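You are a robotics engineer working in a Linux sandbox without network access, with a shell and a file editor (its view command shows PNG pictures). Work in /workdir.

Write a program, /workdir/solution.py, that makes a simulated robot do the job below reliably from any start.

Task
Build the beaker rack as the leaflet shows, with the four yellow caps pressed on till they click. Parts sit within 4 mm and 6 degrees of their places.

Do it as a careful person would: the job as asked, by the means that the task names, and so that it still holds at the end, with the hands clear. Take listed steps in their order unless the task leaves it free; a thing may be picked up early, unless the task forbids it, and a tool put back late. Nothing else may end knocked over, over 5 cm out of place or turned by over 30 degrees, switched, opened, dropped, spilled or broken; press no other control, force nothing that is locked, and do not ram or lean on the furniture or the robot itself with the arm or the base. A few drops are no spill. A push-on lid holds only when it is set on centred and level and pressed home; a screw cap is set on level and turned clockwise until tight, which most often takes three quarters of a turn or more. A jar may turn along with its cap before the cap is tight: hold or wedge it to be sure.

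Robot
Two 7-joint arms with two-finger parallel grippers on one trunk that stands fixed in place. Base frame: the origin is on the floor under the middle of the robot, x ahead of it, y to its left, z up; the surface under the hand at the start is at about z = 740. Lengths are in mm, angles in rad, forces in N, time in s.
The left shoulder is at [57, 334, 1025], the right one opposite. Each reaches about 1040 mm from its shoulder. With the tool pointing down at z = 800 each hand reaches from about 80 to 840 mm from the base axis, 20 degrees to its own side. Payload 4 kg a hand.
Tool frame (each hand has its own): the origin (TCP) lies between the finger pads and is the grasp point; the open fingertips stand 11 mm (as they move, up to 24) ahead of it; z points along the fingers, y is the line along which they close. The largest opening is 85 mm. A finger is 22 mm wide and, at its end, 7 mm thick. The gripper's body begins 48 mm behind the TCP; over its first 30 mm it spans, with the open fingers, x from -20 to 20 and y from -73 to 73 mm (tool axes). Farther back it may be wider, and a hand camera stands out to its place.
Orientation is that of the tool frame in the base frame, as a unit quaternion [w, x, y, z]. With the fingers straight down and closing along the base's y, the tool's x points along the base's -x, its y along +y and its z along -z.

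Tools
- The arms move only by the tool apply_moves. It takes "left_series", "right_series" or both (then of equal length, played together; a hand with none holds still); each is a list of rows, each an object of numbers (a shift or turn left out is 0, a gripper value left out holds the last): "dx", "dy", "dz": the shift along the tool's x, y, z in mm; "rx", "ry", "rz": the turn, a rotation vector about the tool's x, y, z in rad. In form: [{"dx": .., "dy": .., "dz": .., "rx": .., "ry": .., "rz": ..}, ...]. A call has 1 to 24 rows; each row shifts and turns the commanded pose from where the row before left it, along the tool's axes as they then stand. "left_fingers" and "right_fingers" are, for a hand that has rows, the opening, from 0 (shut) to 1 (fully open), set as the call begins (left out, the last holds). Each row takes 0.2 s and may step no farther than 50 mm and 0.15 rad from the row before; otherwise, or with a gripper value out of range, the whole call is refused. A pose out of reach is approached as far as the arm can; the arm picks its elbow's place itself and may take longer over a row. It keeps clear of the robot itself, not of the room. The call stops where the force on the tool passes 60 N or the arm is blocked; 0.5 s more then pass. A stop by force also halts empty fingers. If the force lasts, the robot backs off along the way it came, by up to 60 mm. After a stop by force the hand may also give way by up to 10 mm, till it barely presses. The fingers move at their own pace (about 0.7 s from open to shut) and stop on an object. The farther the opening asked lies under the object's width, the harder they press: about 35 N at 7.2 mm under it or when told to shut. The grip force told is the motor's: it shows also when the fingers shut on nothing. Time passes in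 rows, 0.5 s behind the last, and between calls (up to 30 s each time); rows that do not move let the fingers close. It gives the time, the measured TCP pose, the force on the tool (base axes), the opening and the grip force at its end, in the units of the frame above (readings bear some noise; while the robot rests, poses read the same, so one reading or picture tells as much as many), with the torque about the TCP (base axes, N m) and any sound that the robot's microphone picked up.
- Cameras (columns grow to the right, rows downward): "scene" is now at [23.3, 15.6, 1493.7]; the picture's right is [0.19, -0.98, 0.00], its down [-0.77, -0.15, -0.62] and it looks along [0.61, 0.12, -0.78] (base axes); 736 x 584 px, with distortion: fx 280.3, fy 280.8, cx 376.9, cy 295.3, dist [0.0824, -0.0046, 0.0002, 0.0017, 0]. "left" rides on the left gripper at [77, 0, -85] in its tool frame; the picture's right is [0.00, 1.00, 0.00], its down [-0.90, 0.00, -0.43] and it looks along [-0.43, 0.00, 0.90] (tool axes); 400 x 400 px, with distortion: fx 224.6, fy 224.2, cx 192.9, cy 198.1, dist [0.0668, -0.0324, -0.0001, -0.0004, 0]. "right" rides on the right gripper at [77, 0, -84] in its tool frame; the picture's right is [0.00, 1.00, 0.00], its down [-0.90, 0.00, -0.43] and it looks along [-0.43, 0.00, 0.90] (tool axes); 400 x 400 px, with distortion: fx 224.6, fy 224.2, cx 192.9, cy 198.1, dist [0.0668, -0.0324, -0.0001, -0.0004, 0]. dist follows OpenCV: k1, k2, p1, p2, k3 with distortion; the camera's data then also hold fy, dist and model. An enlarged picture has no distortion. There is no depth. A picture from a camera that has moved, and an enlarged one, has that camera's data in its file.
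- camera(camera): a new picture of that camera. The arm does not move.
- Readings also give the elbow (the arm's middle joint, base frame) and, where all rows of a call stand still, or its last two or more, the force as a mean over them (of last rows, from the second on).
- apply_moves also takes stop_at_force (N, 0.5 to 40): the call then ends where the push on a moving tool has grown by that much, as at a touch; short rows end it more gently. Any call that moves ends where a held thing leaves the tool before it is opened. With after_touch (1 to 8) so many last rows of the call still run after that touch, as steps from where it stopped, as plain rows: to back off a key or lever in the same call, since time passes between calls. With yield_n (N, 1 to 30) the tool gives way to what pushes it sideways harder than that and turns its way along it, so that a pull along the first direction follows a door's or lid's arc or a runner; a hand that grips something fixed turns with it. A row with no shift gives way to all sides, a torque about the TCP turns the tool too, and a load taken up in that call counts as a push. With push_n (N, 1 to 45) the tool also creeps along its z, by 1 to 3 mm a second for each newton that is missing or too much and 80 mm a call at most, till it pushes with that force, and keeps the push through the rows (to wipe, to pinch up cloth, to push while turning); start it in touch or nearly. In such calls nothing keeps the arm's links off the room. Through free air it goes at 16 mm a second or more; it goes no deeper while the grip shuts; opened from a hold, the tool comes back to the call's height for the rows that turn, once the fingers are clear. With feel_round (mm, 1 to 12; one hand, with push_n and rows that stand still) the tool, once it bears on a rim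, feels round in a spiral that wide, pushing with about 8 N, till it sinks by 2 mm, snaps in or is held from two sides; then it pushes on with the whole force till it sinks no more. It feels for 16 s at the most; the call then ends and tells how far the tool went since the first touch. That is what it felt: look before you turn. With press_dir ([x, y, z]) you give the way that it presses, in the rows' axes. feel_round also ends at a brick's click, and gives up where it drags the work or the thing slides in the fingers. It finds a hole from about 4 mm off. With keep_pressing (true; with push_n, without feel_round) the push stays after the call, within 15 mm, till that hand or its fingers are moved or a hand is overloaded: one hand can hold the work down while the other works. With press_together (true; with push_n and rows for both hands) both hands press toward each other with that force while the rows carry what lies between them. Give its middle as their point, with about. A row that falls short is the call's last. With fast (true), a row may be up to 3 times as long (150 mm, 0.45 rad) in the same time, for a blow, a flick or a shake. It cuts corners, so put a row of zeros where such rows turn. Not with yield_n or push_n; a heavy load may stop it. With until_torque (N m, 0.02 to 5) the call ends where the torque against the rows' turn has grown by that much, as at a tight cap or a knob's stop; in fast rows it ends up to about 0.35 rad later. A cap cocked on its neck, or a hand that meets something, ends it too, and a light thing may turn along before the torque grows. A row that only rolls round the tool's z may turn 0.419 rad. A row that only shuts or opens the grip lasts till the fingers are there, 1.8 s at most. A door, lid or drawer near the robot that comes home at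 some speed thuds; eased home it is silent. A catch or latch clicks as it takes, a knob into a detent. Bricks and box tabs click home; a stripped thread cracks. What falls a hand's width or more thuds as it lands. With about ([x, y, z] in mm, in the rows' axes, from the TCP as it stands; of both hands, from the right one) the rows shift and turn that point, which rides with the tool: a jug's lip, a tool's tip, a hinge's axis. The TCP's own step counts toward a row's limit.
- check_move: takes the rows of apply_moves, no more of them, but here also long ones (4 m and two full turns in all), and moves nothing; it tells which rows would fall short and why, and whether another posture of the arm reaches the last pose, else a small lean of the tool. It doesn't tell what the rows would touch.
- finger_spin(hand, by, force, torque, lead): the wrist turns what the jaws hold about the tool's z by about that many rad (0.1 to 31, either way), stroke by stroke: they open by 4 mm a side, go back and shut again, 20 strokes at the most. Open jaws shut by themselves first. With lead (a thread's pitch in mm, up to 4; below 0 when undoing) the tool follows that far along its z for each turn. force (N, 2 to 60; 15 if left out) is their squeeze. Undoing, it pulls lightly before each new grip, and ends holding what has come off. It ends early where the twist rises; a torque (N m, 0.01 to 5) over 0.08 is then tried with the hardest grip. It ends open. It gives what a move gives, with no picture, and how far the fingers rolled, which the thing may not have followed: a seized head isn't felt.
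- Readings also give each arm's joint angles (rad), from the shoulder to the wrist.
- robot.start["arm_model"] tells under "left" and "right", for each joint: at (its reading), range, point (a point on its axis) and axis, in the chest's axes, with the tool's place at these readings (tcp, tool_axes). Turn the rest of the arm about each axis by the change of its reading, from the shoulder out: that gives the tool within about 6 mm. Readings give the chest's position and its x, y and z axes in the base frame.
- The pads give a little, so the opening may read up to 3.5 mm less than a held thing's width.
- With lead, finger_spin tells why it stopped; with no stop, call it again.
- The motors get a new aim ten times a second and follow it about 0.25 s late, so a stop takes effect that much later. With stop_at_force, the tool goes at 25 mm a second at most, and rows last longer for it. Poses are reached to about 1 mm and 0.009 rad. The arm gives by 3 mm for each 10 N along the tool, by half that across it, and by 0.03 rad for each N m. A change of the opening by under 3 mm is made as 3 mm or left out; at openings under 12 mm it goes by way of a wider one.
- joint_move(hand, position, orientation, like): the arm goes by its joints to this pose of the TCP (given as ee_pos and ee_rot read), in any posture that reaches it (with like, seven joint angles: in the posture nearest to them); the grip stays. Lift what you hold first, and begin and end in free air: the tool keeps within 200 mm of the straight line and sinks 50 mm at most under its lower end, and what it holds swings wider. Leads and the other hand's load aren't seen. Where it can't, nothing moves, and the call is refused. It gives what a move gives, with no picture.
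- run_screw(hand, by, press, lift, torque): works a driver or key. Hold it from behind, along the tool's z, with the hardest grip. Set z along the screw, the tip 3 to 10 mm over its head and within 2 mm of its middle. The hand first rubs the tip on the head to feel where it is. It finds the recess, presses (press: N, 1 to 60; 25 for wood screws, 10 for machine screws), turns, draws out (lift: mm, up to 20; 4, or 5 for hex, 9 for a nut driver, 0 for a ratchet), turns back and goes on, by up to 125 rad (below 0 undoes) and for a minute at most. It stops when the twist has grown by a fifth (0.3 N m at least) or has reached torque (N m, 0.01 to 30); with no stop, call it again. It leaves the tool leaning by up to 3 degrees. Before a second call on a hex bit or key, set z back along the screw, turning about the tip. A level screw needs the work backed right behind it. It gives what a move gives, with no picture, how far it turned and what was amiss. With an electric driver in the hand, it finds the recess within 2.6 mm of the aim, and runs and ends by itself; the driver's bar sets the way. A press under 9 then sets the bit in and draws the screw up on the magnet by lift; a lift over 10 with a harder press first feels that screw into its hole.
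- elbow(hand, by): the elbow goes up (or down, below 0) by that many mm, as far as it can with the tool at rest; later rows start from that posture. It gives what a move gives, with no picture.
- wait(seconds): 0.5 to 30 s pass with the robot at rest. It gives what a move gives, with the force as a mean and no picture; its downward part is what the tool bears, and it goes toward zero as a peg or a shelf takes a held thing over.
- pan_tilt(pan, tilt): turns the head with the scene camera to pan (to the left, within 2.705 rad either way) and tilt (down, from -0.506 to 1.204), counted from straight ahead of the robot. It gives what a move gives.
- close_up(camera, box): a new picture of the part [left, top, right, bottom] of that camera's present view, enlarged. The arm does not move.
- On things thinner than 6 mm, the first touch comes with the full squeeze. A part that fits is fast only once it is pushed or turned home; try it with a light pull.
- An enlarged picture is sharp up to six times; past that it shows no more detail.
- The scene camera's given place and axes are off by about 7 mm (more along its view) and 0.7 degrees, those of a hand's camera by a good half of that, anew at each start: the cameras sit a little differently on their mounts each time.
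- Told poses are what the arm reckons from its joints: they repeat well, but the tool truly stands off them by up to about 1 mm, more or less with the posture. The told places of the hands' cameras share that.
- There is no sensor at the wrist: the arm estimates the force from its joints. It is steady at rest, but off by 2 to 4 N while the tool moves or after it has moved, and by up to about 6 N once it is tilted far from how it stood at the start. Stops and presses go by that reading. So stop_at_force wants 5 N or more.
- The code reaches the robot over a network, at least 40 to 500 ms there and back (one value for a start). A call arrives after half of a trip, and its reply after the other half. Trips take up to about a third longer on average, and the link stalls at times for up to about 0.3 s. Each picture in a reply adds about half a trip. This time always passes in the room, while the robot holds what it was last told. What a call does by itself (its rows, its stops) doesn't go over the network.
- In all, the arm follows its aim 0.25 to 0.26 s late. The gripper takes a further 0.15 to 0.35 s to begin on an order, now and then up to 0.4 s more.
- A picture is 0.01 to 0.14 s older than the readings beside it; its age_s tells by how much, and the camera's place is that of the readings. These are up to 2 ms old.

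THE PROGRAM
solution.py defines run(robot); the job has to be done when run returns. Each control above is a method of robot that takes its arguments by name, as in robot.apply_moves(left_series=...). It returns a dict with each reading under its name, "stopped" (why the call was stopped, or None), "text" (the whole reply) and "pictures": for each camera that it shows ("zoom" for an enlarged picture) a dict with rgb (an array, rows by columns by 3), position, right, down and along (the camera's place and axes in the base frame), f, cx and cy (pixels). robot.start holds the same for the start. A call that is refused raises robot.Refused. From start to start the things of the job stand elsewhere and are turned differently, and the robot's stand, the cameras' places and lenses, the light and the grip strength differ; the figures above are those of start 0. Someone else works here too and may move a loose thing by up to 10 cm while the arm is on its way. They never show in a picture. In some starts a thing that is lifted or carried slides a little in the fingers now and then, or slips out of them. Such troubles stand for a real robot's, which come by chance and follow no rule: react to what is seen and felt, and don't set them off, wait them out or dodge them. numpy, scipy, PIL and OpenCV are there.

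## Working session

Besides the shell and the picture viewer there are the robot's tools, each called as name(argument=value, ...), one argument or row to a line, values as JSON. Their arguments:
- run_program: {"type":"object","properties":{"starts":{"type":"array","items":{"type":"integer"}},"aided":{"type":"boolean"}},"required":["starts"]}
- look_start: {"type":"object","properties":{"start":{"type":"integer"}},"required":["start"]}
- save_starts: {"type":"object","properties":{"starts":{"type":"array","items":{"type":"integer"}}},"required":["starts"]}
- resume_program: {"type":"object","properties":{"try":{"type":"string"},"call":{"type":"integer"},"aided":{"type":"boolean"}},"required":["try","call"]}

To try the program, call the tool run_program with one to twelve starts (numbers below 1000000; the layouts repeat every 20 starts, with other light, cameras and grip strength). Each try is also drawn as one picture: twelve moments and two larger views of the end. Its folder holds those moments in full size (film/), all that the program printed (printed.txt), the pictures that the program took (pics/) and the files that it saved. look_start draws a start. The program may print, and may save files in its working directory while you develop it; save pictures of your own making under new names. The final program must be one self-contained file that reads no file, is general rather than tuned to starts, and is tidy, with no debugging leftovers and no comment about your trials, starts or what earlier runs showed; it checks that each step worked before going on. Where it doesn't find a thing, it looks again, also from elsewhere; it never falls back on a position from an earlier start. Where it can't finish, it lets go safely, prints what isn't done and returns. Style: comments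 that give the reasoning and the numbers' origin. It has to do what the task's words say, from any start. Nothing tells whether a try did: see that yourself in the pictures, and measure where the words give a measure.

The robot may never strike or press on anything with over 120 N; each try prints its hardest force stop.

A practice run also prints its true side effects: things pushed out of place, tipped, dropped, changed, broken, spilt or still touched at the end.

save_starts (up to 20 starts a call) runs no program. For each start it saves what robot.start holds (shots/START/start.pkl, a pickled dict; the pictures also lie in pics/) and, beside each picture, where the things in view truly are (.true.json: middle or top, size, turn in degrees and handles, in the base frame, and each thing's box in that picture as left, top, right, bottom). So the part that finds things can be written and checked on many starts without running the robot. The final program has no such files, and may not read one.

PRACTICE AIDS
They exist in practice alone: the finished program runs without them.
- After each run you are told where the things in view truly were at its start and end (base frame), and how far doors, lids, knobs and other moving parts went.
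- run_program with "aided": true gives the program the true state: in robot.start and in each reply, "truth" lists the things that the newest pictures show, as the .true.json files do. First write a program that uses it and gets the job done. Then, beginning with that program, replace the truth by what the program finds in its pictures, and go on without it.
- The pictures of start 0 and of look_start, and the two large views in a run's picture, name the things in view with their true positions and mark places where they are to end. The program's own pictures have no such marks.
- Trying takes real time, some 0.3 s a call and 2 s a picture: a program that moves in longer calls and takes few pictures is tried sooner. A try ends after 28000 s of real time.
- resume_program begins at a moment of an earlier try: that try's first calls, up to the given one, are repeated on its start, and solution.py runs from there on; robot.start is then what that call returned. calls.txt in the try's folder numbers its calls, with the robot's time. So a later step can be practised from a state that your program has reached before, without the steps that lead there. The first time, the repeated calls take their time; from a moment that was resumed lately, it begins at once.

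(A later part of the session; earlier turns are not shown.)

run_program(
  starts=[0],
  aided=true,
)

```text
start 0: the program ran to its end; ended at 739 s after 435 calls; force stops 0; side effects: none; picture: runs/013_start0/film.png
truly, at the start (base frame, mm): rack base middle [463.0, 50.0, 760.0], turned -89.0 degrees; lower divider middle [433.0, -153.0, 772.0], turned 3.0 degrees; upper divider middle [438.0, -255.0, 772.0], turned 3.0 degrees; lower divider middle [435.0, -187.0, 772.0], turned 3.0 degrees; upper divider middle [440.0, -289.0, 772.0], turned 3.0 degrees; lower divider middle [437.0, -221.0, 772.0], turned 3.0 degrees; upper divider middle [441.0, -323.0, 772.0], turned 3.0 degrees; top frame middle [465.0, 348.0, 754.0], turned -93.0 degrees; corner post middle [503.0, 413.0, 792.0], turned -93.0 degrees; corner post middle [501.0, 369.0, 792.0], turned -93.0 degrees; corner post middle [499.0, 325.0, 792.0], turned -93.0 degrees; corner post middle [497.0, 281.0, 792.0], turned -93.0 degrees; post cap middle [433.0, 416.0, 752.0], turned 87.0 degrees; post cap middle [431.0, 372.0, 752.0], turned 87.0 degrees; post cap middle [429.0, 328.0, 752.0], turned 87.0 degrees; post cap middle [427.0, 284.0, 752.0], turned 87.0 degrees
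truly, at the end (base frame, mm): rack base middle [452.0, 51.0, 760.0], turned -91.0 degrees; lower divider middle [509.0, 49.0, 773.0], turned 89.0 degrees; upper divider middle [438.0, -255.0, 772.0], turned 3.0 degrees; lower divider middle [435.0, -187.0, 772.0], turned 3.0 degrees; upper divider middle [440.0, -289.0, 772.0], turned 3.0 degrees; lower divider middle [437.0, -221.0, 772.0], turned 3.0 degrees; upper divider middle [441.0, -323.0, 772.0], turned 3.0 degrees; top frame middle [465.0, 348.0, 754.0], turned -93.0 degrees; corner post middle [503.0, 413.0, 792.0], turned -93.0 degrees; corner post middle [501.0, 369.0, 792.0], turned -93.0 degrees; corner post middle [499.0, 325.0, 792.0], turned -93.0 degrees; corner post middle [497.0, 281.0, 792.0], turned -93.0 degrees; post cap middle [433.0, 416.0, 752.0], turned 87.0 degrees; post cap middle [431.0, 372.0, 752.0], turned 87.0 degrees; post cap middle [429.0, 328.0, 752.0], turned 87.0 degrees; post cap middle [427.0, 284.0, 752.0], turned 87.0 degrees
112 grey divider: it does not go in
200 grey divider: it does not go in
286 grey divider: it does not go in
371 grey divider: it does not go in
474 grey divider: it does not go in
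538 grey divider: stopped in row 4 (right hand): the held thing left the t
642 grey divider: it does not go in
728 grey divider: it does not go in
731 Not done: the grey divider and all that comes after it.
```

```bash
cd /workdir; cut -c1-220 runs/013_start0/log.txt | head -70
```

```text
  15.1     6 CALIBRATE None None call 2
  15.1     8  #1 seek_base BASE [3] q 0.68 469.1 65.4 755.1 | 0.6 -0.5 0.6 ERR [ 6.1 15.4 -4.9] yaw -0.4 tilt 0.8/0 0.3s
  51.7    27  #2 seek_base BASE [4] q 0.69 468.8 65.1 755.0 | 0.6 -0.4 0.6 ERR [ 5.8 15.1 -5. ] yaw -0.4 tilt 0.7/0 0.3s
  51.7    27  #3 seek_base BASE [6] q 0.42 462.4 49.0 759.7 | 0.1 0.8 0.5 ERR [-0.6 -1.  -0.3] yaw -0.5 tilt 0.8/0 0.3s
  51.7    28  #4 seek_base BASE [8] q 0.34 461.9 48.9 759.0 | 0.5 0.1 0.8 ERR [-1.1 -1.1 -1. ] yaw -0.2 tilt 0.5/0 0.3s
  51.7    28  #5 seek_base BASE [10] q 0.40 461.3 50.3 759.0 | -0.3 -0.7 0.6 ERR [-1.7  0.3 -1. ] yaw -0.4 tilt 0.8/0 0.3s
  51.7    28  #6 seek_base BASE [13] q 0.41 462.3 52.2 758.3 | 1.0 0.2 0.1 ERR [-0.7  2.2 -1.7] yaw -0.9 tilt 1.0/0 0.3s
  51.7    29  #7 seek_base BASE [15] q 0.45 465.0 52.2 756.5 | 0.1 -2.2 0.0 ERR [ 2.   2.2 -3.5] yaw -1.0 tilt 2.2/0 0.3s
  51.7    29  #8 seek_base BASE [17] q 0.41 460.6 54.5 757.7 | 3.0 0.3 0.2 ERR [-2.4  4.5 -2.3] yaw -0.8 tilt 3.0/0 0.3s
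  51.7    29 MOUNTS {'scene': '3.0 -2.3 -8.1 | -0.4 0.6 0.0', 'left': '-4.0 -4.9 -4.5 | -1.2 1.2 -0.1', 'right': '-2.9 -3.6 -0.7 | -0.4 0.3 0.5'} ERR [-1.1  0.9  0. ] yaw -0.8 tilt 0.0/0
  51.7    31  #9 seek FRAME [19] q 0.79 467.2 349.5 753.2 | 0.2 -0.2 -3.1 ERR [ 2.2  1.5 -0.8] yaw -0.1 tilt 0.3/0 0.6s
  51.7    32  #10 seek BLUE_TRIO [19] q 0.75 438.1 -288.6 771.5 | -0.4 -0.2 2.3 ERR [-1.9  0.4 -0.5] yaw -0.7 tilt 0.4/0 0.5s
  51.7    32 PLAN ('0.08', 'right', (4, 18), 'pick', array([ 429.4, -152.7,  792.7]), 'yaw 2', array([ 25.,   0., -97.]), 'place yaw 90', array([ -0.,  25., -97.])) 0.1s
  51.7    32 TAKE grey divider 0 call 19
  62.2    36  #11 fit GREY [22] q 0.72 432.1 -152.7 770.8 | -0.3 -0.2 2.2 ERR [-0.9  0.3 -1.2] yaw -0.8 tilt 0.4/0 0.0s
  66.5    37   call 24 right [429.5, -152.6, 792.7] F [-0.4, -1.3, 0.1] 18.1  
  69.4    40 INSERT grey divider 0 call 26
  73.3    45  #12 fit BASE [28] q 0.67 461.8 50.8 759.7 | 0.0 0.1 0.2 ERR [-1.2  0.8 -0.3] yaw -0.8 tilt 0.1/0 0.1s
  73.3    46  #13 fit BASE [29] q 0.66 464.5 44.5 760.1 | -1.4 -0.4 1.3 ERR [ 1.5 -5.5  0.1] yaw 0.3 tilt 1.4/0 0.2s
  73.3    47  #14 fit BASE [30] q 0.48 465.4 57.3 760.1 | -0.2 0.3 0.2 ERR [2.4 7.3 0.1] yaw -0.8 tilt 0.4/0 0.2s
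  73.3    48  #15 fit GREY [28, 29, 30] q 0.52 513.7 51.0 836.2 | -0.8 -0.4 89.6 ERR [-5.3 -1.   7.2] yaw -0.4 tilt 0.8/0 0.3s
  77.1    50  #16 fit BASE [32] q 0.68 462.0 50.9 759.8 | -0.0 -0.0 0.2 ERR [-1.   0.9 -0.2] yaw -0.8 tilt 0.0/0 0.1s
  77.1    51  #17 fit BASE [33] q 0.66 464.4 44.4 760.2 | -1.4 -0.4 1.3 ERR [ 1.4 -5.6  0.2] yaw 0.3 tilt 1.4/0 0.2s
  77.1    52  #18 fit BASE [34] q 0.47 464.7 56.5 761.7 | 0.1 0.1 0.3 ERR [1.7 6.5 1.7] yaw -0.7 tilt 0.1/0 0.2s
  77.1    52  #19 fit GREY [32, 33, 34] q 0.55 519.6 52.1 825.8 | 0.5 0.5 90.2 ERR [-4.4  0.1  4.8] yaw -0.8 tilt 0.7/1 0.2s
  83.0    55   call 36 right [523.7, 47.0, 828.5] F [-1.3, 0.3, 0.2] 4.1 stopped in row 4 (right hand): the force on the tool changed by as much as was a 
  84.4    58  #20 fit BASE [38] q 0.64 461.7 50.9 759.4 | 0.0 0.3 0.2 ERR [-1.3  0.9 -0.6] yaw -0.8 tilt 0.3/0 0.1s
  84.4    59  #21 fit BASE [39] q 0.67 464.4 44.7 760.3 | -1.4 -0.4 1.3 ERR [ 1.4 -5.3  0.3] yaw 0.3 tilt 1.4/0 0.2s
  84.4    60  #22 fit BASE [40] q 0.47 464.6 57.1 761.0 | -0.2 0.1 0.2 ERR [1.6 7.1 1. ] yaw -0.8 tilt 0.2/0 0.1s
  84.4    60  #23 fit GREY [38, 39, 40] q 0.52 518.8 50.8 828.5 | -0.2 -0.6 90.5 ERR [-4.2 -0.2  5.5] yaw -0.5 tilt 0.6/0 0.2s
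  89.8    62   call 42 right [523.3, 47.9, 828.2] F [0.3, -0.2, 0.9] 4.1 stopped in row 4 (right hand): the force on the tool changed by as much as was a 
  91.3    65  #24 fit BASE [44] q 0.65 462.0 50.9 759.8 | -0.0 -0.0 0.2 ERR [-1.   0.9 -0.2] yaw -0.8 tilt 0.0/0 0.1s
  91.3    66  #25 fit BASE [45] q 0.67 464.4 44.7 760.4 | -1.4 -0.4 1.3 ERR [ 1.4 -5.3  0.4] yaw 0.3 tilt 1.4/0 0.2s
  91.3    67  #26 fit BASE [46] q 0.46 465.0 57.0 761.0 | -0.0 0.2 0.3 ERR [2. 7. 1.] yaw -0.7 tilt 0.2/0 0.2s
  91.3    67  #27 fit GREY [44, 45, 46] q 0.55 518.4 50.1 828.1 | -0.2 0.9 89.8 ERR [-4.6  0.1  5.1] yaw -0.2 tilt 0.8/1 0.2s
  96.8    70   call 48 right [524.1, 47.9, 828.4] F [-0.7, -1.1, -1.2] 4.1 stopped in row 4 (right hand): the force on the tool changed by as much as was a 
  98.2    73  #28 fit BASE [50] q 0.66 461.8 50.9 759.6 | -0.0 0.1 0.2 ERR [-1.2  0.9 -0.4] yaw -0.8 tilt 0.1/0 0.1s
  98.2    74  #29 fit BASE [51] q 0.67 464.4 44.6 760.4 | -1.4 -0.4 1.3 ERR [ 1.4 -5.4  0.4] yaw 0.3 tilt 1.4/0 0.2s
  98.2    75  #30 fit BASE [52] q 0.46 465.0 57.2 760.7 | -0.3 0.1 0.1 ERR [2.  7.2 0.7] yaw -0.9 tilt 0.3/0 0.2s
  98.2    75  #31 fit GREY [50, 51, 52] q 0.53 518.9 51.1 828.4 | 0.2 -0.7 90.4 ERR [-4.1  0.1  5.4] yaw -0.6 tilt 0.7/1 0.2s
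 103.7    78   call 54 right [522.8, 48.1, 827.5] F [-0.3, -0.7, 1.0] 4.1 stopped in row 4 (right hand): the force on the tool changed by as much as was a 
 105.3    80  #32 fit BASE [56] q 0.66 462.0 50.9 759.7 | 0.0 -0.0 0.2 ERR [-1.   0.9 -0.3] yaw -0.8 tilt 0.0/0 0.1s
 105.3    82  #33 fit BASE [57] q 0.66 464.4 44.7 760.4 | -1.4 -0.4 1.3 ERR [ 1.4 -5.3  0.4] yaw 0.3 tilt 1.4/0 0.2s
 105.3    83  #34 fit BASE [58] q 0.46 464.7 56.5 761.8 | 0.1 0.1 0.3 ERR [1.7 6.5 1.8] yaw -0.7 tilt 0.2/0 0.2s
 105.3    83  #35 fit GREY [56, 57, 58] q 0.51 519.4 50.6 827.0 | -0.6 0.4 89.8 ERR [-3.6 -0.4  5. ] yaw -0.2 tilt 0.7/0 0.2s
 110.7    86   call 60 right [523.9, 48.0, 828.4] F [-0.3, -0.5, -0.2] 4.1 stopped in row 4 (right hand): the force on the tool changed by as much as was a 
 112.2    87 PRINT grey divider: it does not go in
 115.5    89 FIND grey divider 0 call 63
 135.2   101  #36 seek GREY [66, 68, 70] q 0.63 518.7 51.7 774.2 | 0.7 -0.9 -89.8 ERR [-1.3  0.7  1.2] yaw -0.8 tilt 1.0/0 1.3s
 146.3   108  #37 fit GREY [72, 74, 76] q 0.77 518.7 51.4 783.1 | -0.2 0.1 -89.8 ERR [-1.3  0.4 10.1] yaw -0.8 tilt 0.2/0 0.2s
 146.3   108 PLAN ('0.08', 'right', (4, 18), 'pick', array([518.8,  48.4, 805.1]), 'yaw 90', array([ -0.,  25., -97.]), 'place yaw 90', array([ -0.,  25., -97.])) 0.0s
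 146.3   108 TAKE grey divider 0 call 76
 152.0   111  #38 fit GREY [78] q 0.84 517.8 52.6 783.2 | -0.2 0.1 -89.8 ERR [-2.2  1.6 10.2] yaw -0.8 tilt 0.2/0 0.1s
 156.4   112   call 80 right [517.7, 50.0, 805.1] F [-0.7, 0.1, -0.1] 18.5  
 159.7   115 INSERT grey divider 0 call 82
 161.2   117  #39 fit BASE [84] q 0.67 460.5 50.8 759.7 | 0.0 0.0 0.2 ERR [-0.5  0.8 -0.3] yaw -0.8 tilt 0.0/0 0.1s
 161.2   118  #40 fit BASE [85] q 0.68 463.0 44.5 760.2 | -1.4 -0.4 1.3 ERR [ 2.  -5.5  0.2] yaw 0.3 tilt 1.4/0 0.2s
 161.2   119  #41 fit BASE [86] q 0.47 464.1 57.2 760.1 | -0.1 0.2 0.2 ERR [3.1 7.2 0.1] yaw -0.8 tilt 0.3/0 0.2s
 161.2   119  #42 fit GREY [84, 85, 86] q 0.60 513.9 49.7 824.0 | 0.6 -0.4 -89.8 ERR [-5.1  0.7  6. ] yaw -0.8 tilt 0.6/0 0.2s
 164.9   122  #43 fit BASE [88] q 0.65 460.4 50.8 759.5 | 0.0 0.2 0.2 ERR [-0.6  0.8 -0.5] yaw -0.8 tilt 0.2/0 0.1s
 164.9   123  #44 fit BASE [89] q 0.68 463.0 44.7 760.4 | -1.4 -0.4 1.3 ERR [ 2.  -5.3  0.4] yaw 0.3 tilt 1.5/0 0.2s
 164.9   124  #45 fit BASE [90] q 0.46 463.8 57.2 759.5 | -0.2 0.4 0.3 ERR [ 2.8  7.2 -0.5] yaw -0.7 tilt 0.4/0 0.2s
 164.9   124  #46 fit GREY [88, 89, 90] q 0.54 517.4 51.2 828.8 | -0.1 -0.3 -90.0 ERR [-5.6  0.2  6.8] yaw -1.0 tilt 0.3/1 0.2s
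 170.3   126   call 92 right [523.4, 48.8, 840.1] F [-0.7, 0.6, 0.3] 4.1 stopped in row 3 (right hand): the force on the tool changed by as much as was a 
 171.5   129  #47 fit BASE [94] q 0.66 460.6 50.8 759.7 | -0.0 -0.0 0.2 ERR [-0.4  0.8 -0.3] yaw -0.8 tilt 0.0/0 0.1s
 171.5   130  #48 fit BASE [95] q 0.68 462.9 44.8 760.5 | -1.3 -0.5 1.3 ERR [ 1.9 -5.2  0.5] yaw 0.3 tilt 1.4/0 0.2s
 171.5   131  #49 fit BASE [96] q 0.47 463.4 56.6 760.3 | -0.1 0.1 0.3 ERR [2.4 6.6 0.3] yaw -0.7 tilt 0.1/0 0.2s
 171.5   131  #50 fit GREY [94, 95, 96] q 0.57 518.0 50.9 826.2 | -0.4 1.0 -89.9 ERR [-4.  -0.1  4.2] yaw -0.9 tilt 1.0/1 0.2s
 177.3   134   call 98 right [522.6, 50.8, 840.1] F [-1.4, 0.4, 0.5] 4.1 stopped in row 4 (right hand): the force on the tool changed by as much as was a 
 178.8   136  #51 fit BASE [100] q 0.68 460.6 50.8 759.8 | 0.0 -0.0 0.2 ERR [-0.4  0.8 -0.2] yaw -0.8 tilt 0.0/0 0.1s
```

```bash
cd /workdir/dev && cat src/a_geom.py src/b_vision.py
```

```text
"""Builds the beaker rack: three grey dividers, three blue ones, four posts, the top frame, four caps.

Every part has a solid model, and its pose is found by fitting the model's edges to pictures. Each
part goes through one loop: locate it, take it, measure it again in the hand just above its place,
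lower it till it touches, let go, and look whether it sits. A part that has slid, has been moved or
has fallen merely enters that loop in another pose. Lengths are in mm and angles in rad; poses are
4 x 4 matrices in the robot's base frame.
"""
from collections import namedtuple
from functools import lru_cache
from itertools import product

import cv2
import numpy as np
from scipy.optimize import least_squares
from scipy.spatial import ConvexHull
from scipy.spatial.transform import Rotation

TABLE = 740.0
UP = np.array([0.0, 0.0, 1.0])
inv = np.linalg.inv
norm = np.linalg.norm
RNG = np.random.default_rng(0)


# ---------------------------------------------------------------------------------------- poses

def pose(shift=(0, 0, 0), turn=(0, 0, 0)):
    """A pose from a shift and a rotation vector; rows of them give a stack of poses."""
    shift, turn = np.broadcast_arrays(np.asarray(shift, float), np.asarray(turn, float))
    out = np.zeros(shift.shape[:-1] + (4, 4))
    out[..., :3, :3] = Rotation.from_rotvec(turn.copy()).as_matrix()
    out[..., :3, 3] = shift
    out[..., 3, 3] = 1
    return out


def six(T):
    """The shift and rotation vector of a pose, as six numbers."""
    return np.concatenate([T[..., :3, 3], Rotation.from_matrix(T[..., :3, :3]).as_rotvec()], axis=-1)


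def carry(T, points):
    return np.asarray(points, float) @ T[:3, :3].T + T[:3, 3]


def raised(T, by):
    return pose(by * UP) @ T


def unit(v):
    return v / (norm(v, axis=-1, keepdims=True) + 1e-12)


def wrap(angle, middle=0.0, period=2 * np.pi):
    return (angle - middle + period / 2) % period + middle - period / 2


def spun(T, towards):
    """The pose(s) turned about their own z so that their x leans as far as it can `towards`."""
    out = T.copy()
    out[..., :3, 1] = unit(np.cross(T[..., :3, 2], towards + np.array([1e-6, 2e-6, 0])))
    out[..., :3, 0] = np.cross(out[..., :3, 1], T[..., :3, 2])
    return out


# --------------------------------------------------------------------------------- solid models

def box(xs, ys, zs):
    return np.array(list(product(xs, ys, zs)), float)


def ring(radius, z, count=12):
    angles = (np.arange(count) + 0.5) * 2 * np.pi / count
    return np.c_[radius * np.cos(angles), radius * np.sin(angles), np.full(count, z)]


def fourfold(solids):
    return [carry(pose(turn=k * np.pi / 2 * UP), solid) for k in range(4) for solid in solids]


def circle_edge(centre, radius, facing, outward, count):
    """Edge samples on a level circle whose flat face looks up (facing = 1) or down (-1)."""
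    radial = ring(1, 0, count)
    return [(centre + radius * r, np.cross(UP, r), facing * UP, outward * r, 2 * np.pi * radius / count)
            for r in radial]


class Shape:
    """A rigid thing as a union of convex solids, with sample points along its edges.

    A sample is its point, the edge's direction, the normals of the two faces that meet there, and
    the length of edge that it stands for.
    """
    is_round = False

    def __init__(self, solids, more_edges=(), spacing=4.0):
        self.solids, self.spacing = solids, spacing
        self.corners = np.vstack(solids)
        self.radius = norm(self.corners, axis=1).max()
        self.hulls = [ConvexHull(solid) for solid in solids]
        faces = [np.unique(hull.equations.round(6) + 0.0, axis=0) for hull in self.hulls]
        self.planes = np.vstack(faces)
        self.first = np.cumsum([0] + [len(f) for f in faces[:-1]])
        samples = self.edge_samples() + list(more_edges)
        self.points, self.tangents, self.normals_a, self.normals_b, self.lengths = map(np.array, zip(*samples))
        squares = (self.points ** 2).mean(0)
        self.levers = np.sqrt(squares.sum() - squares)      # how far a turn of 1 rad about each axis moves the edges

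    def edge_samples(self):
        samples = []
        for hull in self.hulls:
            for i, neighbours in enumerate(hull.neighbors):
                for j in neighbours[neighbours > i]:
                    a, b = hull.equations[i, :3], hull.equations[j, :3]
                    if a @ b > 0.999:
                        continue
                    p, q = hull.points[np.intersect1d(hull.simplices[i], hull.simplices[j])]
                    count = int(np.ceil(norm(q - p) / self.spacing))
                    samples += [(p + (q - p) * (k + 0.5) / count, unit(q - p), a, b, norm(q - p) / count)
                                for k in range(count)]
        # A sample that also lies on a second solid is on a seam, not on an edge.
        touched = (self.distances(np.array([s[0] for s in samples])) < 0.05).sum(axis=1)
        return [s for s, count in zip(samples, touched) if count == 1]

    def distances(self, points):
        """How far each point is outside each solid (a lower bound; negative inside)."""
        return np.maximum.reduceat(points @ self.planes[:, :3].T + self.planes[:, 3], self.first, axis=1)

    def hides(self, eye, points, grow):
        """Whether the shape, grown by so much, cuts the line from the eye to each point."""
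        height = self.planes[:, :3] @ eye + self.planes[:, 3] - grow
        rate = (points - eye) @ self.planes[:, :3].T + 1e-9
        crossing = -height / rate
        enter = np.maximum.reduceat(np.where(rate < 0, crossing, 0), self.first, axis=1)
        leave = np.minimum.reduceat(np.where(rate > 0, crossing, 1), self.first, axis=1)
        return ((enter > 0) & (enter < np.minimum(leave, 1))).any(axis=1)    # the camera's own case has enter = 0


class RoundShape(Shape):
    """A turned part, from sections (radius, z, radius, z). It is drawn with its x towards the eye."""
    is_round = True

    def __init__(self, sections, rims):
        self.sections = sections
        solids = [np.vstack([ring(r0, z0), ring(r1, z1)]) for r0, z0, r1, z1 in sections]
        super().__init__(solids, [s for r, z, facing in rims for s in circle_edge(z * UP, r, facing, 1, 16)])

    def edge_samples(self):
        samples, front = [], np.array([1.0, 0, 0])
        for (r0, z0, r1, z1), side in product(self.sections, (-1, 1)):
            p, q = np.array([0, side * r0, z0]), np.array([0, side * r1, z1])
            count = int(np.ceil(norm(q - p) / 2.5))
            lean = np.array([0, 1e-3 * side, 0])
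            samples += [(p + (q - p) * (k + 0.5) / count, unit(q - p), lean + front, lean - front, norm(q - p) / count)
                        for k in range(count)]
        return samples


# The kit's measures, in mm, as read off enlarged pictures. Each model's origin is its middle.
PITCH = 57.0        # from slot to slot
CORNER = 108.0      # from the rack's middle to a post, along each axis
CORNERS = [np.array([x, y, 0]) * CORNER for x, y in ((1, -1), (-1, -1), (1, 1), (-1, 1))]


def divider_shape(slots_up):
    """228 x 4 x 56, with three slots 5.2 wide and half as deep as the plate, and chamfered lead-ins."""
    side = 1 if slots_up else -1
    end_cut = {1: 3, -1: 6}     # the upper corners are cut back by 3 mm, the lower ones by 6

    def plate(x0, x1, half, cut0, cut1):
        outline = [(x0, 0), (x1, 0), (x0, 28 - cut0), (x0 + 3, 28), (x1, 28 - cut1), (x1 - 3, 28)]
        return np.array([(x, y, half * z) for x, z in outline for y in (-2, 2)], float)

    bounds = [-114] + [x + d for x in (-PITCH, 0, PITCH) for d in (-2.6, 2.6)] + [114]
    cuts = [end_cut[side]] + [6] * 6 + [end_cut[side]]
    teeth = [plate(*bounds[k:k + 2], side, *cuts[k:k + 2]) for k in range(0, 8, 2)]
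    return Shape(teeth + [plate(-114, 114, -side, end_cut[-side], end_cut[-side])])


def square_shape(half_height, wall, hole, more=()):
    """240 mm square: four walls between 24 mm corner blocks, each of which has a hole."""
    zs = (-half_height, half_height)
    side = [box((120 - wall, 120), (-96, 96), zs), box((96, 120), (96, 120), zs), *more]
    return Shape(fourfold(side), [s for c in CORNERS for s in circle_edge(c + half_height * UP, hole, 1, -1, 20)])


RIBS = [box((107, 115), (y + 2.6 * s, y + 6.1 * s), (-15, 20)) for y in (-PITCH, 0, PITCH) for s in (-1, 1)]
BASE = square_shape(20, 5, 6.5, RIBS)
FRAME = square_shape(10, 10, 5.5)
GREY, BLUE = divider_shape(True), divider_shape(False)
POST = RoundShape([(4.25, -48.5, 6, -45.5), (6, -45.5, 6, -30.5), (9, -30.5, 9, 15.5), (5, 15.5, 5, 41.5),
                   (5, 41.5, 2, 48.5)], [(4.25, -48.5, -1), (9, -30.5, -1), (9, 15.5, 1), (2, 48.5, 1)])
CAP = RoundShape([(11, -8.5, 11, 6.5), (11, 6.5, 9, 8.5)], [(11, -8.5, -1), (11, 6.5, 1)])

# What the kit comes on. The dividers stand 34 mm apart in clips; the posts stand in a row of collars
# inside the frame, opposite a row of caps. These layouts only tell where to look first.
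CLIP_ROWS = 34.0 * np.array([2.5, 1.5, 0.5, -0.5, -1.5, -2.5])
TRAY_ROWS = (66.0, 22.0, -22.0, -66.0)
DIVIDER_TRAY = Shape([box((-135, 135), (-117, 117), (0, 4))]
                     + [box((x - 6, x + 6), (y - 6, y + 6), (4, 20)) for x in (-87, 87) for y in CLIP_ROWS])
FRAME_TRAY = Shape([box((-142, 142), (-142, 142), (0, 4))]
                   + [np.vstack([ring(10, 4), ring(10, 16)]) + [35, y, 0] for y in TRAY_ROWS])
BLUE_TRIO = Shape([solid + [0, y, 0] for solid in BLUE.solids for y in (-34, 0, 34)])
# The leaflet leans back at about 45 degrees from as little as 140 mm behind the base's middle.
LEAFLET = Shape([box((150 + 20 * k, 400), (-330, 330), (24 * k, 24 * k + 24)) for k in range(10)], spacing=20)


def fingertip(opening):
    """How far the fingertips stand ahead of the TCP: they swing on 57 mm links, from 11 to 24 mm."""
    return np.sqrt(57 ** 2 - (opening / 2 - 5) ** 2) - 32.5


@lru_cache(maxsize=None)
def hand_shape(opening):
    """The gripper, its camera and the wrist, in the tool frame; drawn over pictures and a little stout."""
    y, tip = opening / 2, fingertip(opening)

    def link(half_width, outline):
        return np.array([(x, y_, z) for x in (-half_width, half_width) for y_, z in outline], float)

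    pad = [(x, y_, z) for x, z in ((7, tip), (11, tip - 4), (11, tip - 38)) for y_ in (y, y + 7)]
    finger = [np.array(pad + [(-x, y_, z) for x, y_, z in pad]),
              link(8, [(y + 7, tip - 2), (y + 12, tip - 7), (y + 7, tip - 38), (y + 14, tip - 38)]),
              link(19.5, [(y + 1, tip - 41), (y + 13, tip - 38), (y + 32, tip - 47), (6, -78), (60, -95),
                          (56 + y * 0.4, -85 + y * 0.3)])]
    return Shape(finger + [f * [1, -1, 1] for f in finger] + [
        np.vstack([box((-20, 20), (-30, 30), (-66,)), ring(41, -85), ring(46, -150)]),
        np.vstack([ring(49, -135), ring(49, -320)]),
        box((45, 100), (-19, 19), (-125, -88)),     # the camera
        box((20, 75), (-50, 50), (-175, -140)),     # its bracket
        box((-75, -35), (-20, 20), (-120, -80))])   # the box opposite


class Body:
    """A shape at a pose."""

    def __init__(self, shape, where, colour=None):
        self.shape, self.pose, self.colour = shape, where, colour

    def distance(self, points):
        return self.shape.distances(carry(inv(self.pose), points)).min(axis=1)

    def hides(self, eye, points, grow):
        back = inv(self.pose)
        return self.shape.hides(carry(back, eye), carry(back, points), grow)


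# --------------------------------------------------------------------------------------- vision

def ramp(value, low, high):
    return np.clip((value - low) / (high - low), 0, 1)


# How much a pixel looks like each material, from 0 to 1. They are ratios, so that shade and the
# cameras' exposure matter little; the bounds lie between the material and the wood or the trays.
COLOURS = {
    'blue': lambda r, g, b: ramp((b - np.maximum(r, g)) / (b + 20), 0.12, 0.24),
    'yellow': lambda r, g, b: ramp((np.minimum(r, g) - b) / (r + 20), 0.35, 0.48),
    'grey': lambda r, g, b: ramp(abs(r - b) / (r + 20), 0.27, 0.15) * ramp(g, 60, 200),
    'beige': lambda r, g, b: ramp((r - b) / (r + 20), 0.08, 0.2) * ramp(g, 50, 140),
}


def sample(image, uv):
    uv = uv.astype(np.float32)
    return cv2.remap(image, uv[..., 0], uv[..., 1], cv2.INTER_LINEAR, borderMode=cv2.BORDER_CONSTANT)


def slopes(image):
    return [cv2.Sobel(image, cv2.CV_32F, dx, 1 - dx, scale=1 / 8) for dx in (1, 0)]


def camera_pose(picture):
    axes = np.column_stack([picture[key] for key in ('right', 'down', 'along')])
    return pose(picture['position'], Rotation.from_matrix(axes).as_rotvec())


class View:
    """An undistorted picture, its camera's pose, and the robot's own bodies at that moment."""

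    def __init__(self, picture, mount, robot_bodies):
        self.told = camera_pose(picture)
        self.camera = self.told @ mount
        self.f, self.centre = picture['f'], np.array([picture['cx'], picture['cy']])
        self.robot_bodies = robot_bodies
        self.rgb = cv2.GaussianBlur(picture['rgb'].astype(np.float32), (0, 0), 0.8)
        self.size = np.array(self.rgb.shape[1::-1])
        self.gx, self.gy = slopes(self.rgb)
        # The slope that counts as half an edge: a step of some 10 grey levels, more in a grainy picture.
        self.faint = 2.0 + 1.5 * np.percentile(norm(self.gx, axis=2), 30)

    @property
    def eye(self):
        return self.camera[:3, 3]

    def project(self, points):
        local = (points - self.eye) @ self.camera[:3, :3]
        return self.centre + self.f * local[..., :2] / np.maximum(local[..., 2:], 1)

    def pixels_per_mm(self, point):
        return self.f / max((point - self.eye) @ self.camera[:3, 2], 40)

    def posed(self, shape, T):
        return spun(T, self.eye - T[..., :3, 3]) if shape.is_round else T

    def visible(self, shape, T, others):
        """The indices of the edge samples that are in the picture and that nothing hides."""
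        T = self.posed(shape, T)
        points, eye = carry(T, shape.points), carry(inv(T), self.eye)
        uv, sight = self.project(points), eye - shape.points
        faces = np.maximum((sight * shape.normals_a).sum(1), (sight * shape.normals_b).sum(1)) > 0
        index = np.flatnonzero(faces & (uv > 4).all(1) & (uv < self.size - 5).all(1))
        for body, grow in [(Body(shape, T), -0.4)] + [(b, 0.3) for b in others] + [(b, 1.5) for b in self.robot_bodies]:
            index = index[~body.hides(self.eye, points[index], grow)]
        return index

    def cover(self, bodies):
        """A mask of the pixels that these bodies take up."""
        mask = np.zeros(self.rgb.shape[:2], np.uint8)
        for body in bodies:
            for solid in body.shape.solids:
                points = carry(body.pose, solid)
                points = points[(points - self.eye) @ self.camera[:3, 2] > 5]
                if len(points) > 2:
                    cv2.fillConvexPoly(mask, cv2.convexHull(self.project(points).round().astype(np.int32)), 1)
        return cv2.dilate(mask, np.ones((5, 5), np.uint8)) > 0

    def cues(self, colour, ignored):
        """Per pixel: the thinned edges as doubled-angle vectors, and the likeness to a colour.

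        With doubled angles an edge along a model's edge counts for it and one across it against it,
        so that a lattice or other clutter sums to nothing.
        """
        xx, yy, xy = [(a * b).sum(2) for a, b in ((self.gx, self.gx), (self.gy, self.gy), (self.gx, self.gy))]
        energy = np.hypot(xx - yy, 2 * xy) + 1e-6
        angle = np.arctan2(2 * xy, xx - yy) / 2
        grid, step = np.indices(energy.shape)[::-1].transpose(1, 2, 0), np.dstack([np.cos(angle), np.sin(angle)])
        crest = energy >= np.maximum(sample(energy, grid + step), sample(energy, grid - step))
        weight = crest / (energy + 3 * self.faint ** 2)
        cues = np.dstack([weight * (xx - yy), weight * 2 * xy, COLOURS[colour](*self.rgb.transpose(2, 0, 1))])
        cues[self.cover(ignored)] = 0
        return cues.astype(np.float32)


class Evidence:
    """Scores many poses of a shape at once against one view, blurred so that near misses count."""

    def __init__(self, view, shape, colour, index, ignored, near):
        self.view, self.shape = view, shape
        stride = len(index) // 130 + 1      # some 100 samples are enough for a search
        self.index, self.lengths = index[::stride], shape.lengths[index[::stride]] * stride
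        self.cues, self.zoom = view.cues(colour, ignored), view.pixels_per_mm(near)

    def blur(self, mm):
        # The maps are shrunk till the blur is 1.5 of their pixels; 3.8 = 1.5 sqrt(2 pi) scales a clean edge to 1.
        size = np.ceil(self.view.size / max(1.0, mm * self.zoom / 1.5)).astype(int)
        self.shrink = size / self.view.size
        maps = cv2.GaussianBlur(cv2.resize(self.cues, tuple(size), interpolation=cv2.INTER_AREA), (0, 0), 1.5)
        self.maps = 3.8 * np.dstack([maps[..., :2] / np.float32(self.shrink[0]), *slopes(maps[..., 2])])

    def score(self, poses):
        """The length of edge, in mm, that the picture bears out, plus the outline with the right colour inside."""
        view, shape, index = self.view, self.shape, self.index
        if not len(index):
            return np.zeros(len(poses))
        local = (inv(view.camera) @ view.posed(shape, poses))[:, :3].astype(np.float32)

        def turned(vectors):
            return (local[:, :, :3] @ vectors[index].T.astype(np.float32)).transpose(1, 0, 2)

        point = turned(shape.points) + local[:, :, 3].T[:, :, None]
        a, b = turned(shape.normals_a), turned(shape.normals_b)
        front_a, front_b = (point * a).sum(0) < 0, (point * b).sum(0) < 0
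        across = np.cross(point, turned(shape.tangents), axis=0)    # normal of the plane through eye and edge
        length = np.hypot(across[0], across[1]) + 1e-6
        nx, ny = across[:2] / length * np.sign((across * (a + b)).sum(0))
        depth = np.maximum(point[2], 1)
        uv = view.centre + view.f * (point[:2] / depth).transpose(1, 2, 0)
        cos2, sin2, cx, cy = sample(self.maps, (uv + 0.5) * self.shrink - 0.5).transpose(2, 0, 1)
        edge = np.clip(cos2 * (nx * nx - ny * ny) + sin2 * 2 * nx * ny, -0.5, 1) - 0.1
        outline = front_a != front_b
        gain = edge * (outline + 0.5 * (front_a & front_b)) - 1.5 * outline * (cx * nx + cy * ny)
        return (gain * np.minimum(length / depth, 1)) @ self.lengths


class Guess:
    """A guessed pose, and its uncertainty along and about some axes (the thing's own, if none are given)."""

    def __init__(self, where, spread, axes=None):
        self.pose, self.spread = where, np.asarray(spread, float)
        self.pivot = np.eye(4) if axes is None else inv(where) @ axes

    def moved(self, poses, steps):
        return poses @ self.pivot @ pose(steps[..., :3], steps[..., 3:]) @ inv(self.pivot)

    def offsets(self, poses):
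        return six(inv(self.pose @ self.pivot) @ poses @ self.pivot)


def level_guess(where, shift, turn):
    """A guess for a thing that may have been pushed about, but neither lifted nor tilted."""
    return Guess(where, (shift, shift, 0.3, 0.002, 0.002, turn), pose(where[:3, 3]))


def climb(shape, seeds, evidence, guess, blurs, penalty, keep):
    """Lets the best seeds climb by random steps through ever sharper maps; returns the best few."""
    def score(poses):
        return np.concatenate([sum(e.score(chunk) for e in evidence) - penalty(chunk)
                               for chunk in np.array_split(poses, len(poses) // 500 + 1)])

    # A step moves the shape's edges by about the blur, so a long, thin part may roll far in one.
    squares = (carry(inv(guess.pivot), shape.points) ** 2).mean(0)
    levers = np.r_[1, 1, 1, np.sqrt(squares.sum() - squares)]
    poses = seeds
    for blur in blurs:
        for e in evidence:
            e.blur(blur)
        scores = score(poses)
        best = np.argsort(-scores)[:keep]
        poses, scores = poses[best], scores[best]
        stride = np.minimum(0.7 * blur / levers, 0.5 * guess.spread)
        for _ in range(6):
            size = (10 * len(poses), 6)
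            trials = guess.moved(np.repeat(poses, 10, axis=0), RNG.normal(size=size) * stride * (RNG.random(size) < 0.6))
            gains = score(trials).reshape(-1, 10)
            better = gains.max(1) > scores
            poses[better] = trials[10 * np.arange(len(poses)) + gains.argmax(1)][better]
            scores = np.maximum(scores, gains.max(1))
        keep = max(keep // 2, 4)
    return poses[np.argsort(-scores)]


def refine(shape, T, guess, views, others):
    """Gauss-Newton fit of the visible edges to the nearest crests in the pictures.

    Returns the pose, the length of edge that lies on a crest, and the length that should be visible.
    """
    offsets = np.arange(-5, 5.1, 0.5)
    for round_no, reach in enumerate((2.5, 2.0, 1.5, 1.2, 1.0, 1.0)):
        if round_no % 3 == 0:
            seen = [view.visible(shape, T, others) for view in views]
        matrix, vector = np.diag(guess.spread ** -2), -guess.offsets(T) / guess.spread ** 2
        matched = shown = 0.0
        for view, index in zip(views, seen):
            if not len(index):
                continue
            drawn, axes = view.posed(shape, T), T @ guess.pivot
            points = carry(drawn, shape.points[index])
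            uv, depth = view.project(points), (points - view.eye) @ view.camera[:3, 2]
            across = np.cross(points - view.eye, shape.tangents[index] @ drawn[:3, :3].T)
            normal = across @ view.camera[:3, :2]
            length = norm(normal, axis=1) + 1e-6
            normal, across = normal / length[:, None], across / length[:, None]
            line = uv[:, None] + offsets[:, None] * normal[:, None]
            gx, gy = sample(view.gx, line), sample(view.gy, line)
            nx, ny = normal[:, 0, None, None], normal[:, 1, None, None]
            slope, slant = norm(gx * nx + gy * ny, axis=2), norm(gy * nx - gx * ny, axis=2)
            left, mid, right = slope[:, :-2], slope[:, 1:-1], slope[:, 2:]
            crest = (mid > left) & (mid >= right) & (slant[:, 1:-1] < 0.6 * mid)
            offset = offsets[1:-1] + 0.25 * crest * (right - left) / np.maximum(2 * mid - left - right, 1e-6)
            weight = crest * mid ** 2 / (mid ** 2 + 3 * view.faint ** 2) * np.exp(-0.5 * (offset / reach) ** 2)
            pick = np.arange(len(index)), weight.argmax(1)
            lengths = shape.lengths[index] * np.minimum(length / depth, 1)
            weight, offset = weight[pick] * lengths, offset[pick]
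            matched, shown = matched + weight.sum(), shown + lengths.sum()
            push = (across * (view.f / depth)[:, None]) @ axes[:3, :3]
            jacobian = np.c_[push, np.cross(carry(inv(axes), points), push)]
            # Each 10 mm of edge counts as one measurement, good to 0.5 pixel and 0.3 mm of the model.
            weight = weight / 10 / (0.5 ** 2 + (0.3 * view.f / depth) ** 2)
            matrix, vector = matrix + (jacobian.T * weight) @ jacobian, vector + jacobian.T @ (weight * offset)
        T = guess.moved(T, np.linalg.solve(matrix, vector))
    return T, matched, shown


def apart(shape, T, other):
    """The farthest that any point of the shape lies from where it would be at the other pose."""
    if shape.is_round:
        T = spun(T, other[:3, 0])
    return norm(carry(T, shape.corners) - carry(other, shape.corners), axis=1).max()


def best_of(shape, candidates, count, guess_for, views, others, penalty):
    """Refines so many distinct candidates; returns the best pose and the share of its edges that is borne out."""
    tried = []
    for T in candidates:
        if len(tried) < count and all(apart(shape, T, other) > 1.5 for other in tried):
            tried.append(T)
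    fits = [refine(shape, T, guess_for(T), views, others) for T in tried]
    T, matched, shown = max(fits, key=lambda f: f[1] - 0.25 * f[2] - penalty(f[0]))
    return T, matched / (shown + 0.3 * shape.radius)


def fit(shape, colour, guess, views, others):
    """The pose near a guess, and how well the pictures bear it out (0 to 1)."""
    evidence = [Evidence(v, shape, colour, v.visible(shape, guess.pose, others), [], guess.pose[:3, 3]) for v in views]

    def penalty(poses):
        return 0.015 * shape.radius * ((guess.offsets(poses) / guess.spread) ** 2).sum(-1)

    seeds = guess.moved(guess.pose, RNG.normal(size=(500, 6)) * guess.spread * np.linspace(0, 1.5, 500)[:, None])
    doubt = max(guess.spread[:3].max(), guess.spread[3:].max() * shape.radius)
    found = climb(shape, seeds, evidence, guess, [b for b in (6, 3) if b < 0.7 * doubt] + [1.5, 0.8], penalty, 16)
    return best_of(shape, [found[0], guess.pose, *found[1:]], 4, lambda T: guess, views, others, penalty)


def seek(shape, colour, seeds, spread, views, others):
    """The best pose among widely strewn seeds. What known things of the same colour explain is left out."""
    alike = [body for body in others if body.colour == colour]
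    evidence = [Evidence(v, shape, colour, np.arange(len(shape.points)), alike + v.robot_bodies, seeds[:, :3, 3].mean(0))
                for v in views]

    def sunk(poses):
        lowest = (poses[..., 2, :3] @ shape.corners.T).min(-1) + poses[..., 2, 3]
        return 0.1 * shape.radius * np.maximum(TABLE - 2 - lowest, 0)

    def unlikely(T):
        inside = sum(shape.lengths[body.distance(carry(T, shape.points)) < -1].sum() for body in others)
        return sunk(T) + 4 * inside - sum(e.score(T[None])[0] for e in evidence)

    found = climb(shape, seeds, evidence, Guess(seeds[0], spread), (10, 6, 3, 1.5), sunk, 160)
    return best_of(shape, found, 8, lambda T: Guess(T, spread), views, others, unlikely)


def seek_base(view, others):
    """The base is as pale as the table and full of edges; what stands out is its square of four dark holes."""
    cell = 2.0
    xs, ys = np.arange(150, 950, cell), np.arange(-550, 550, cell)
    plane = np.stack(np.broadcast_arrays(xs[:, None], ys, TABLE + 40), axis=-1)
    top = sample(view.rgb[..., 0] * ~view.cover(others), view.project(plane))
    around = cv2.morphologyEx(top, cv2.MORPH_CLOSE, cv2.getStructuringElement(cv2.MORPH_ELLIPSE, (9, 9)))
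    spots = cv2.GaussianBlur((around - top) / (around + 40), (0, 0), 1.5)
    squares = []
    for yaw in np.radians(np.arange(-45, 45)):
        shifts = (carry(pose(turn=yaw * UP), CORNERS)[:, :2] / cell).round().astype(int)
        weakest = np.min([np.roll(spots, shift, axis=(0, 1)) for shift in shifts], axis=0)
        i, j = np.unravel_index(weakest.argmax(), weakest.shape)
        squares.append((weakest[i, j], pose([xs[i], ys[j], TABLE + 20], yaw * UP)))
    squares.sort(key=lambda square: -square[0])
    return best_of(BASE, [T for _, T in squares], 10, lambda T: Guess(T, (3, 3, 3, 0.01, 0.01, 0.02)), [view], others,
                   lambda T: 0)
```

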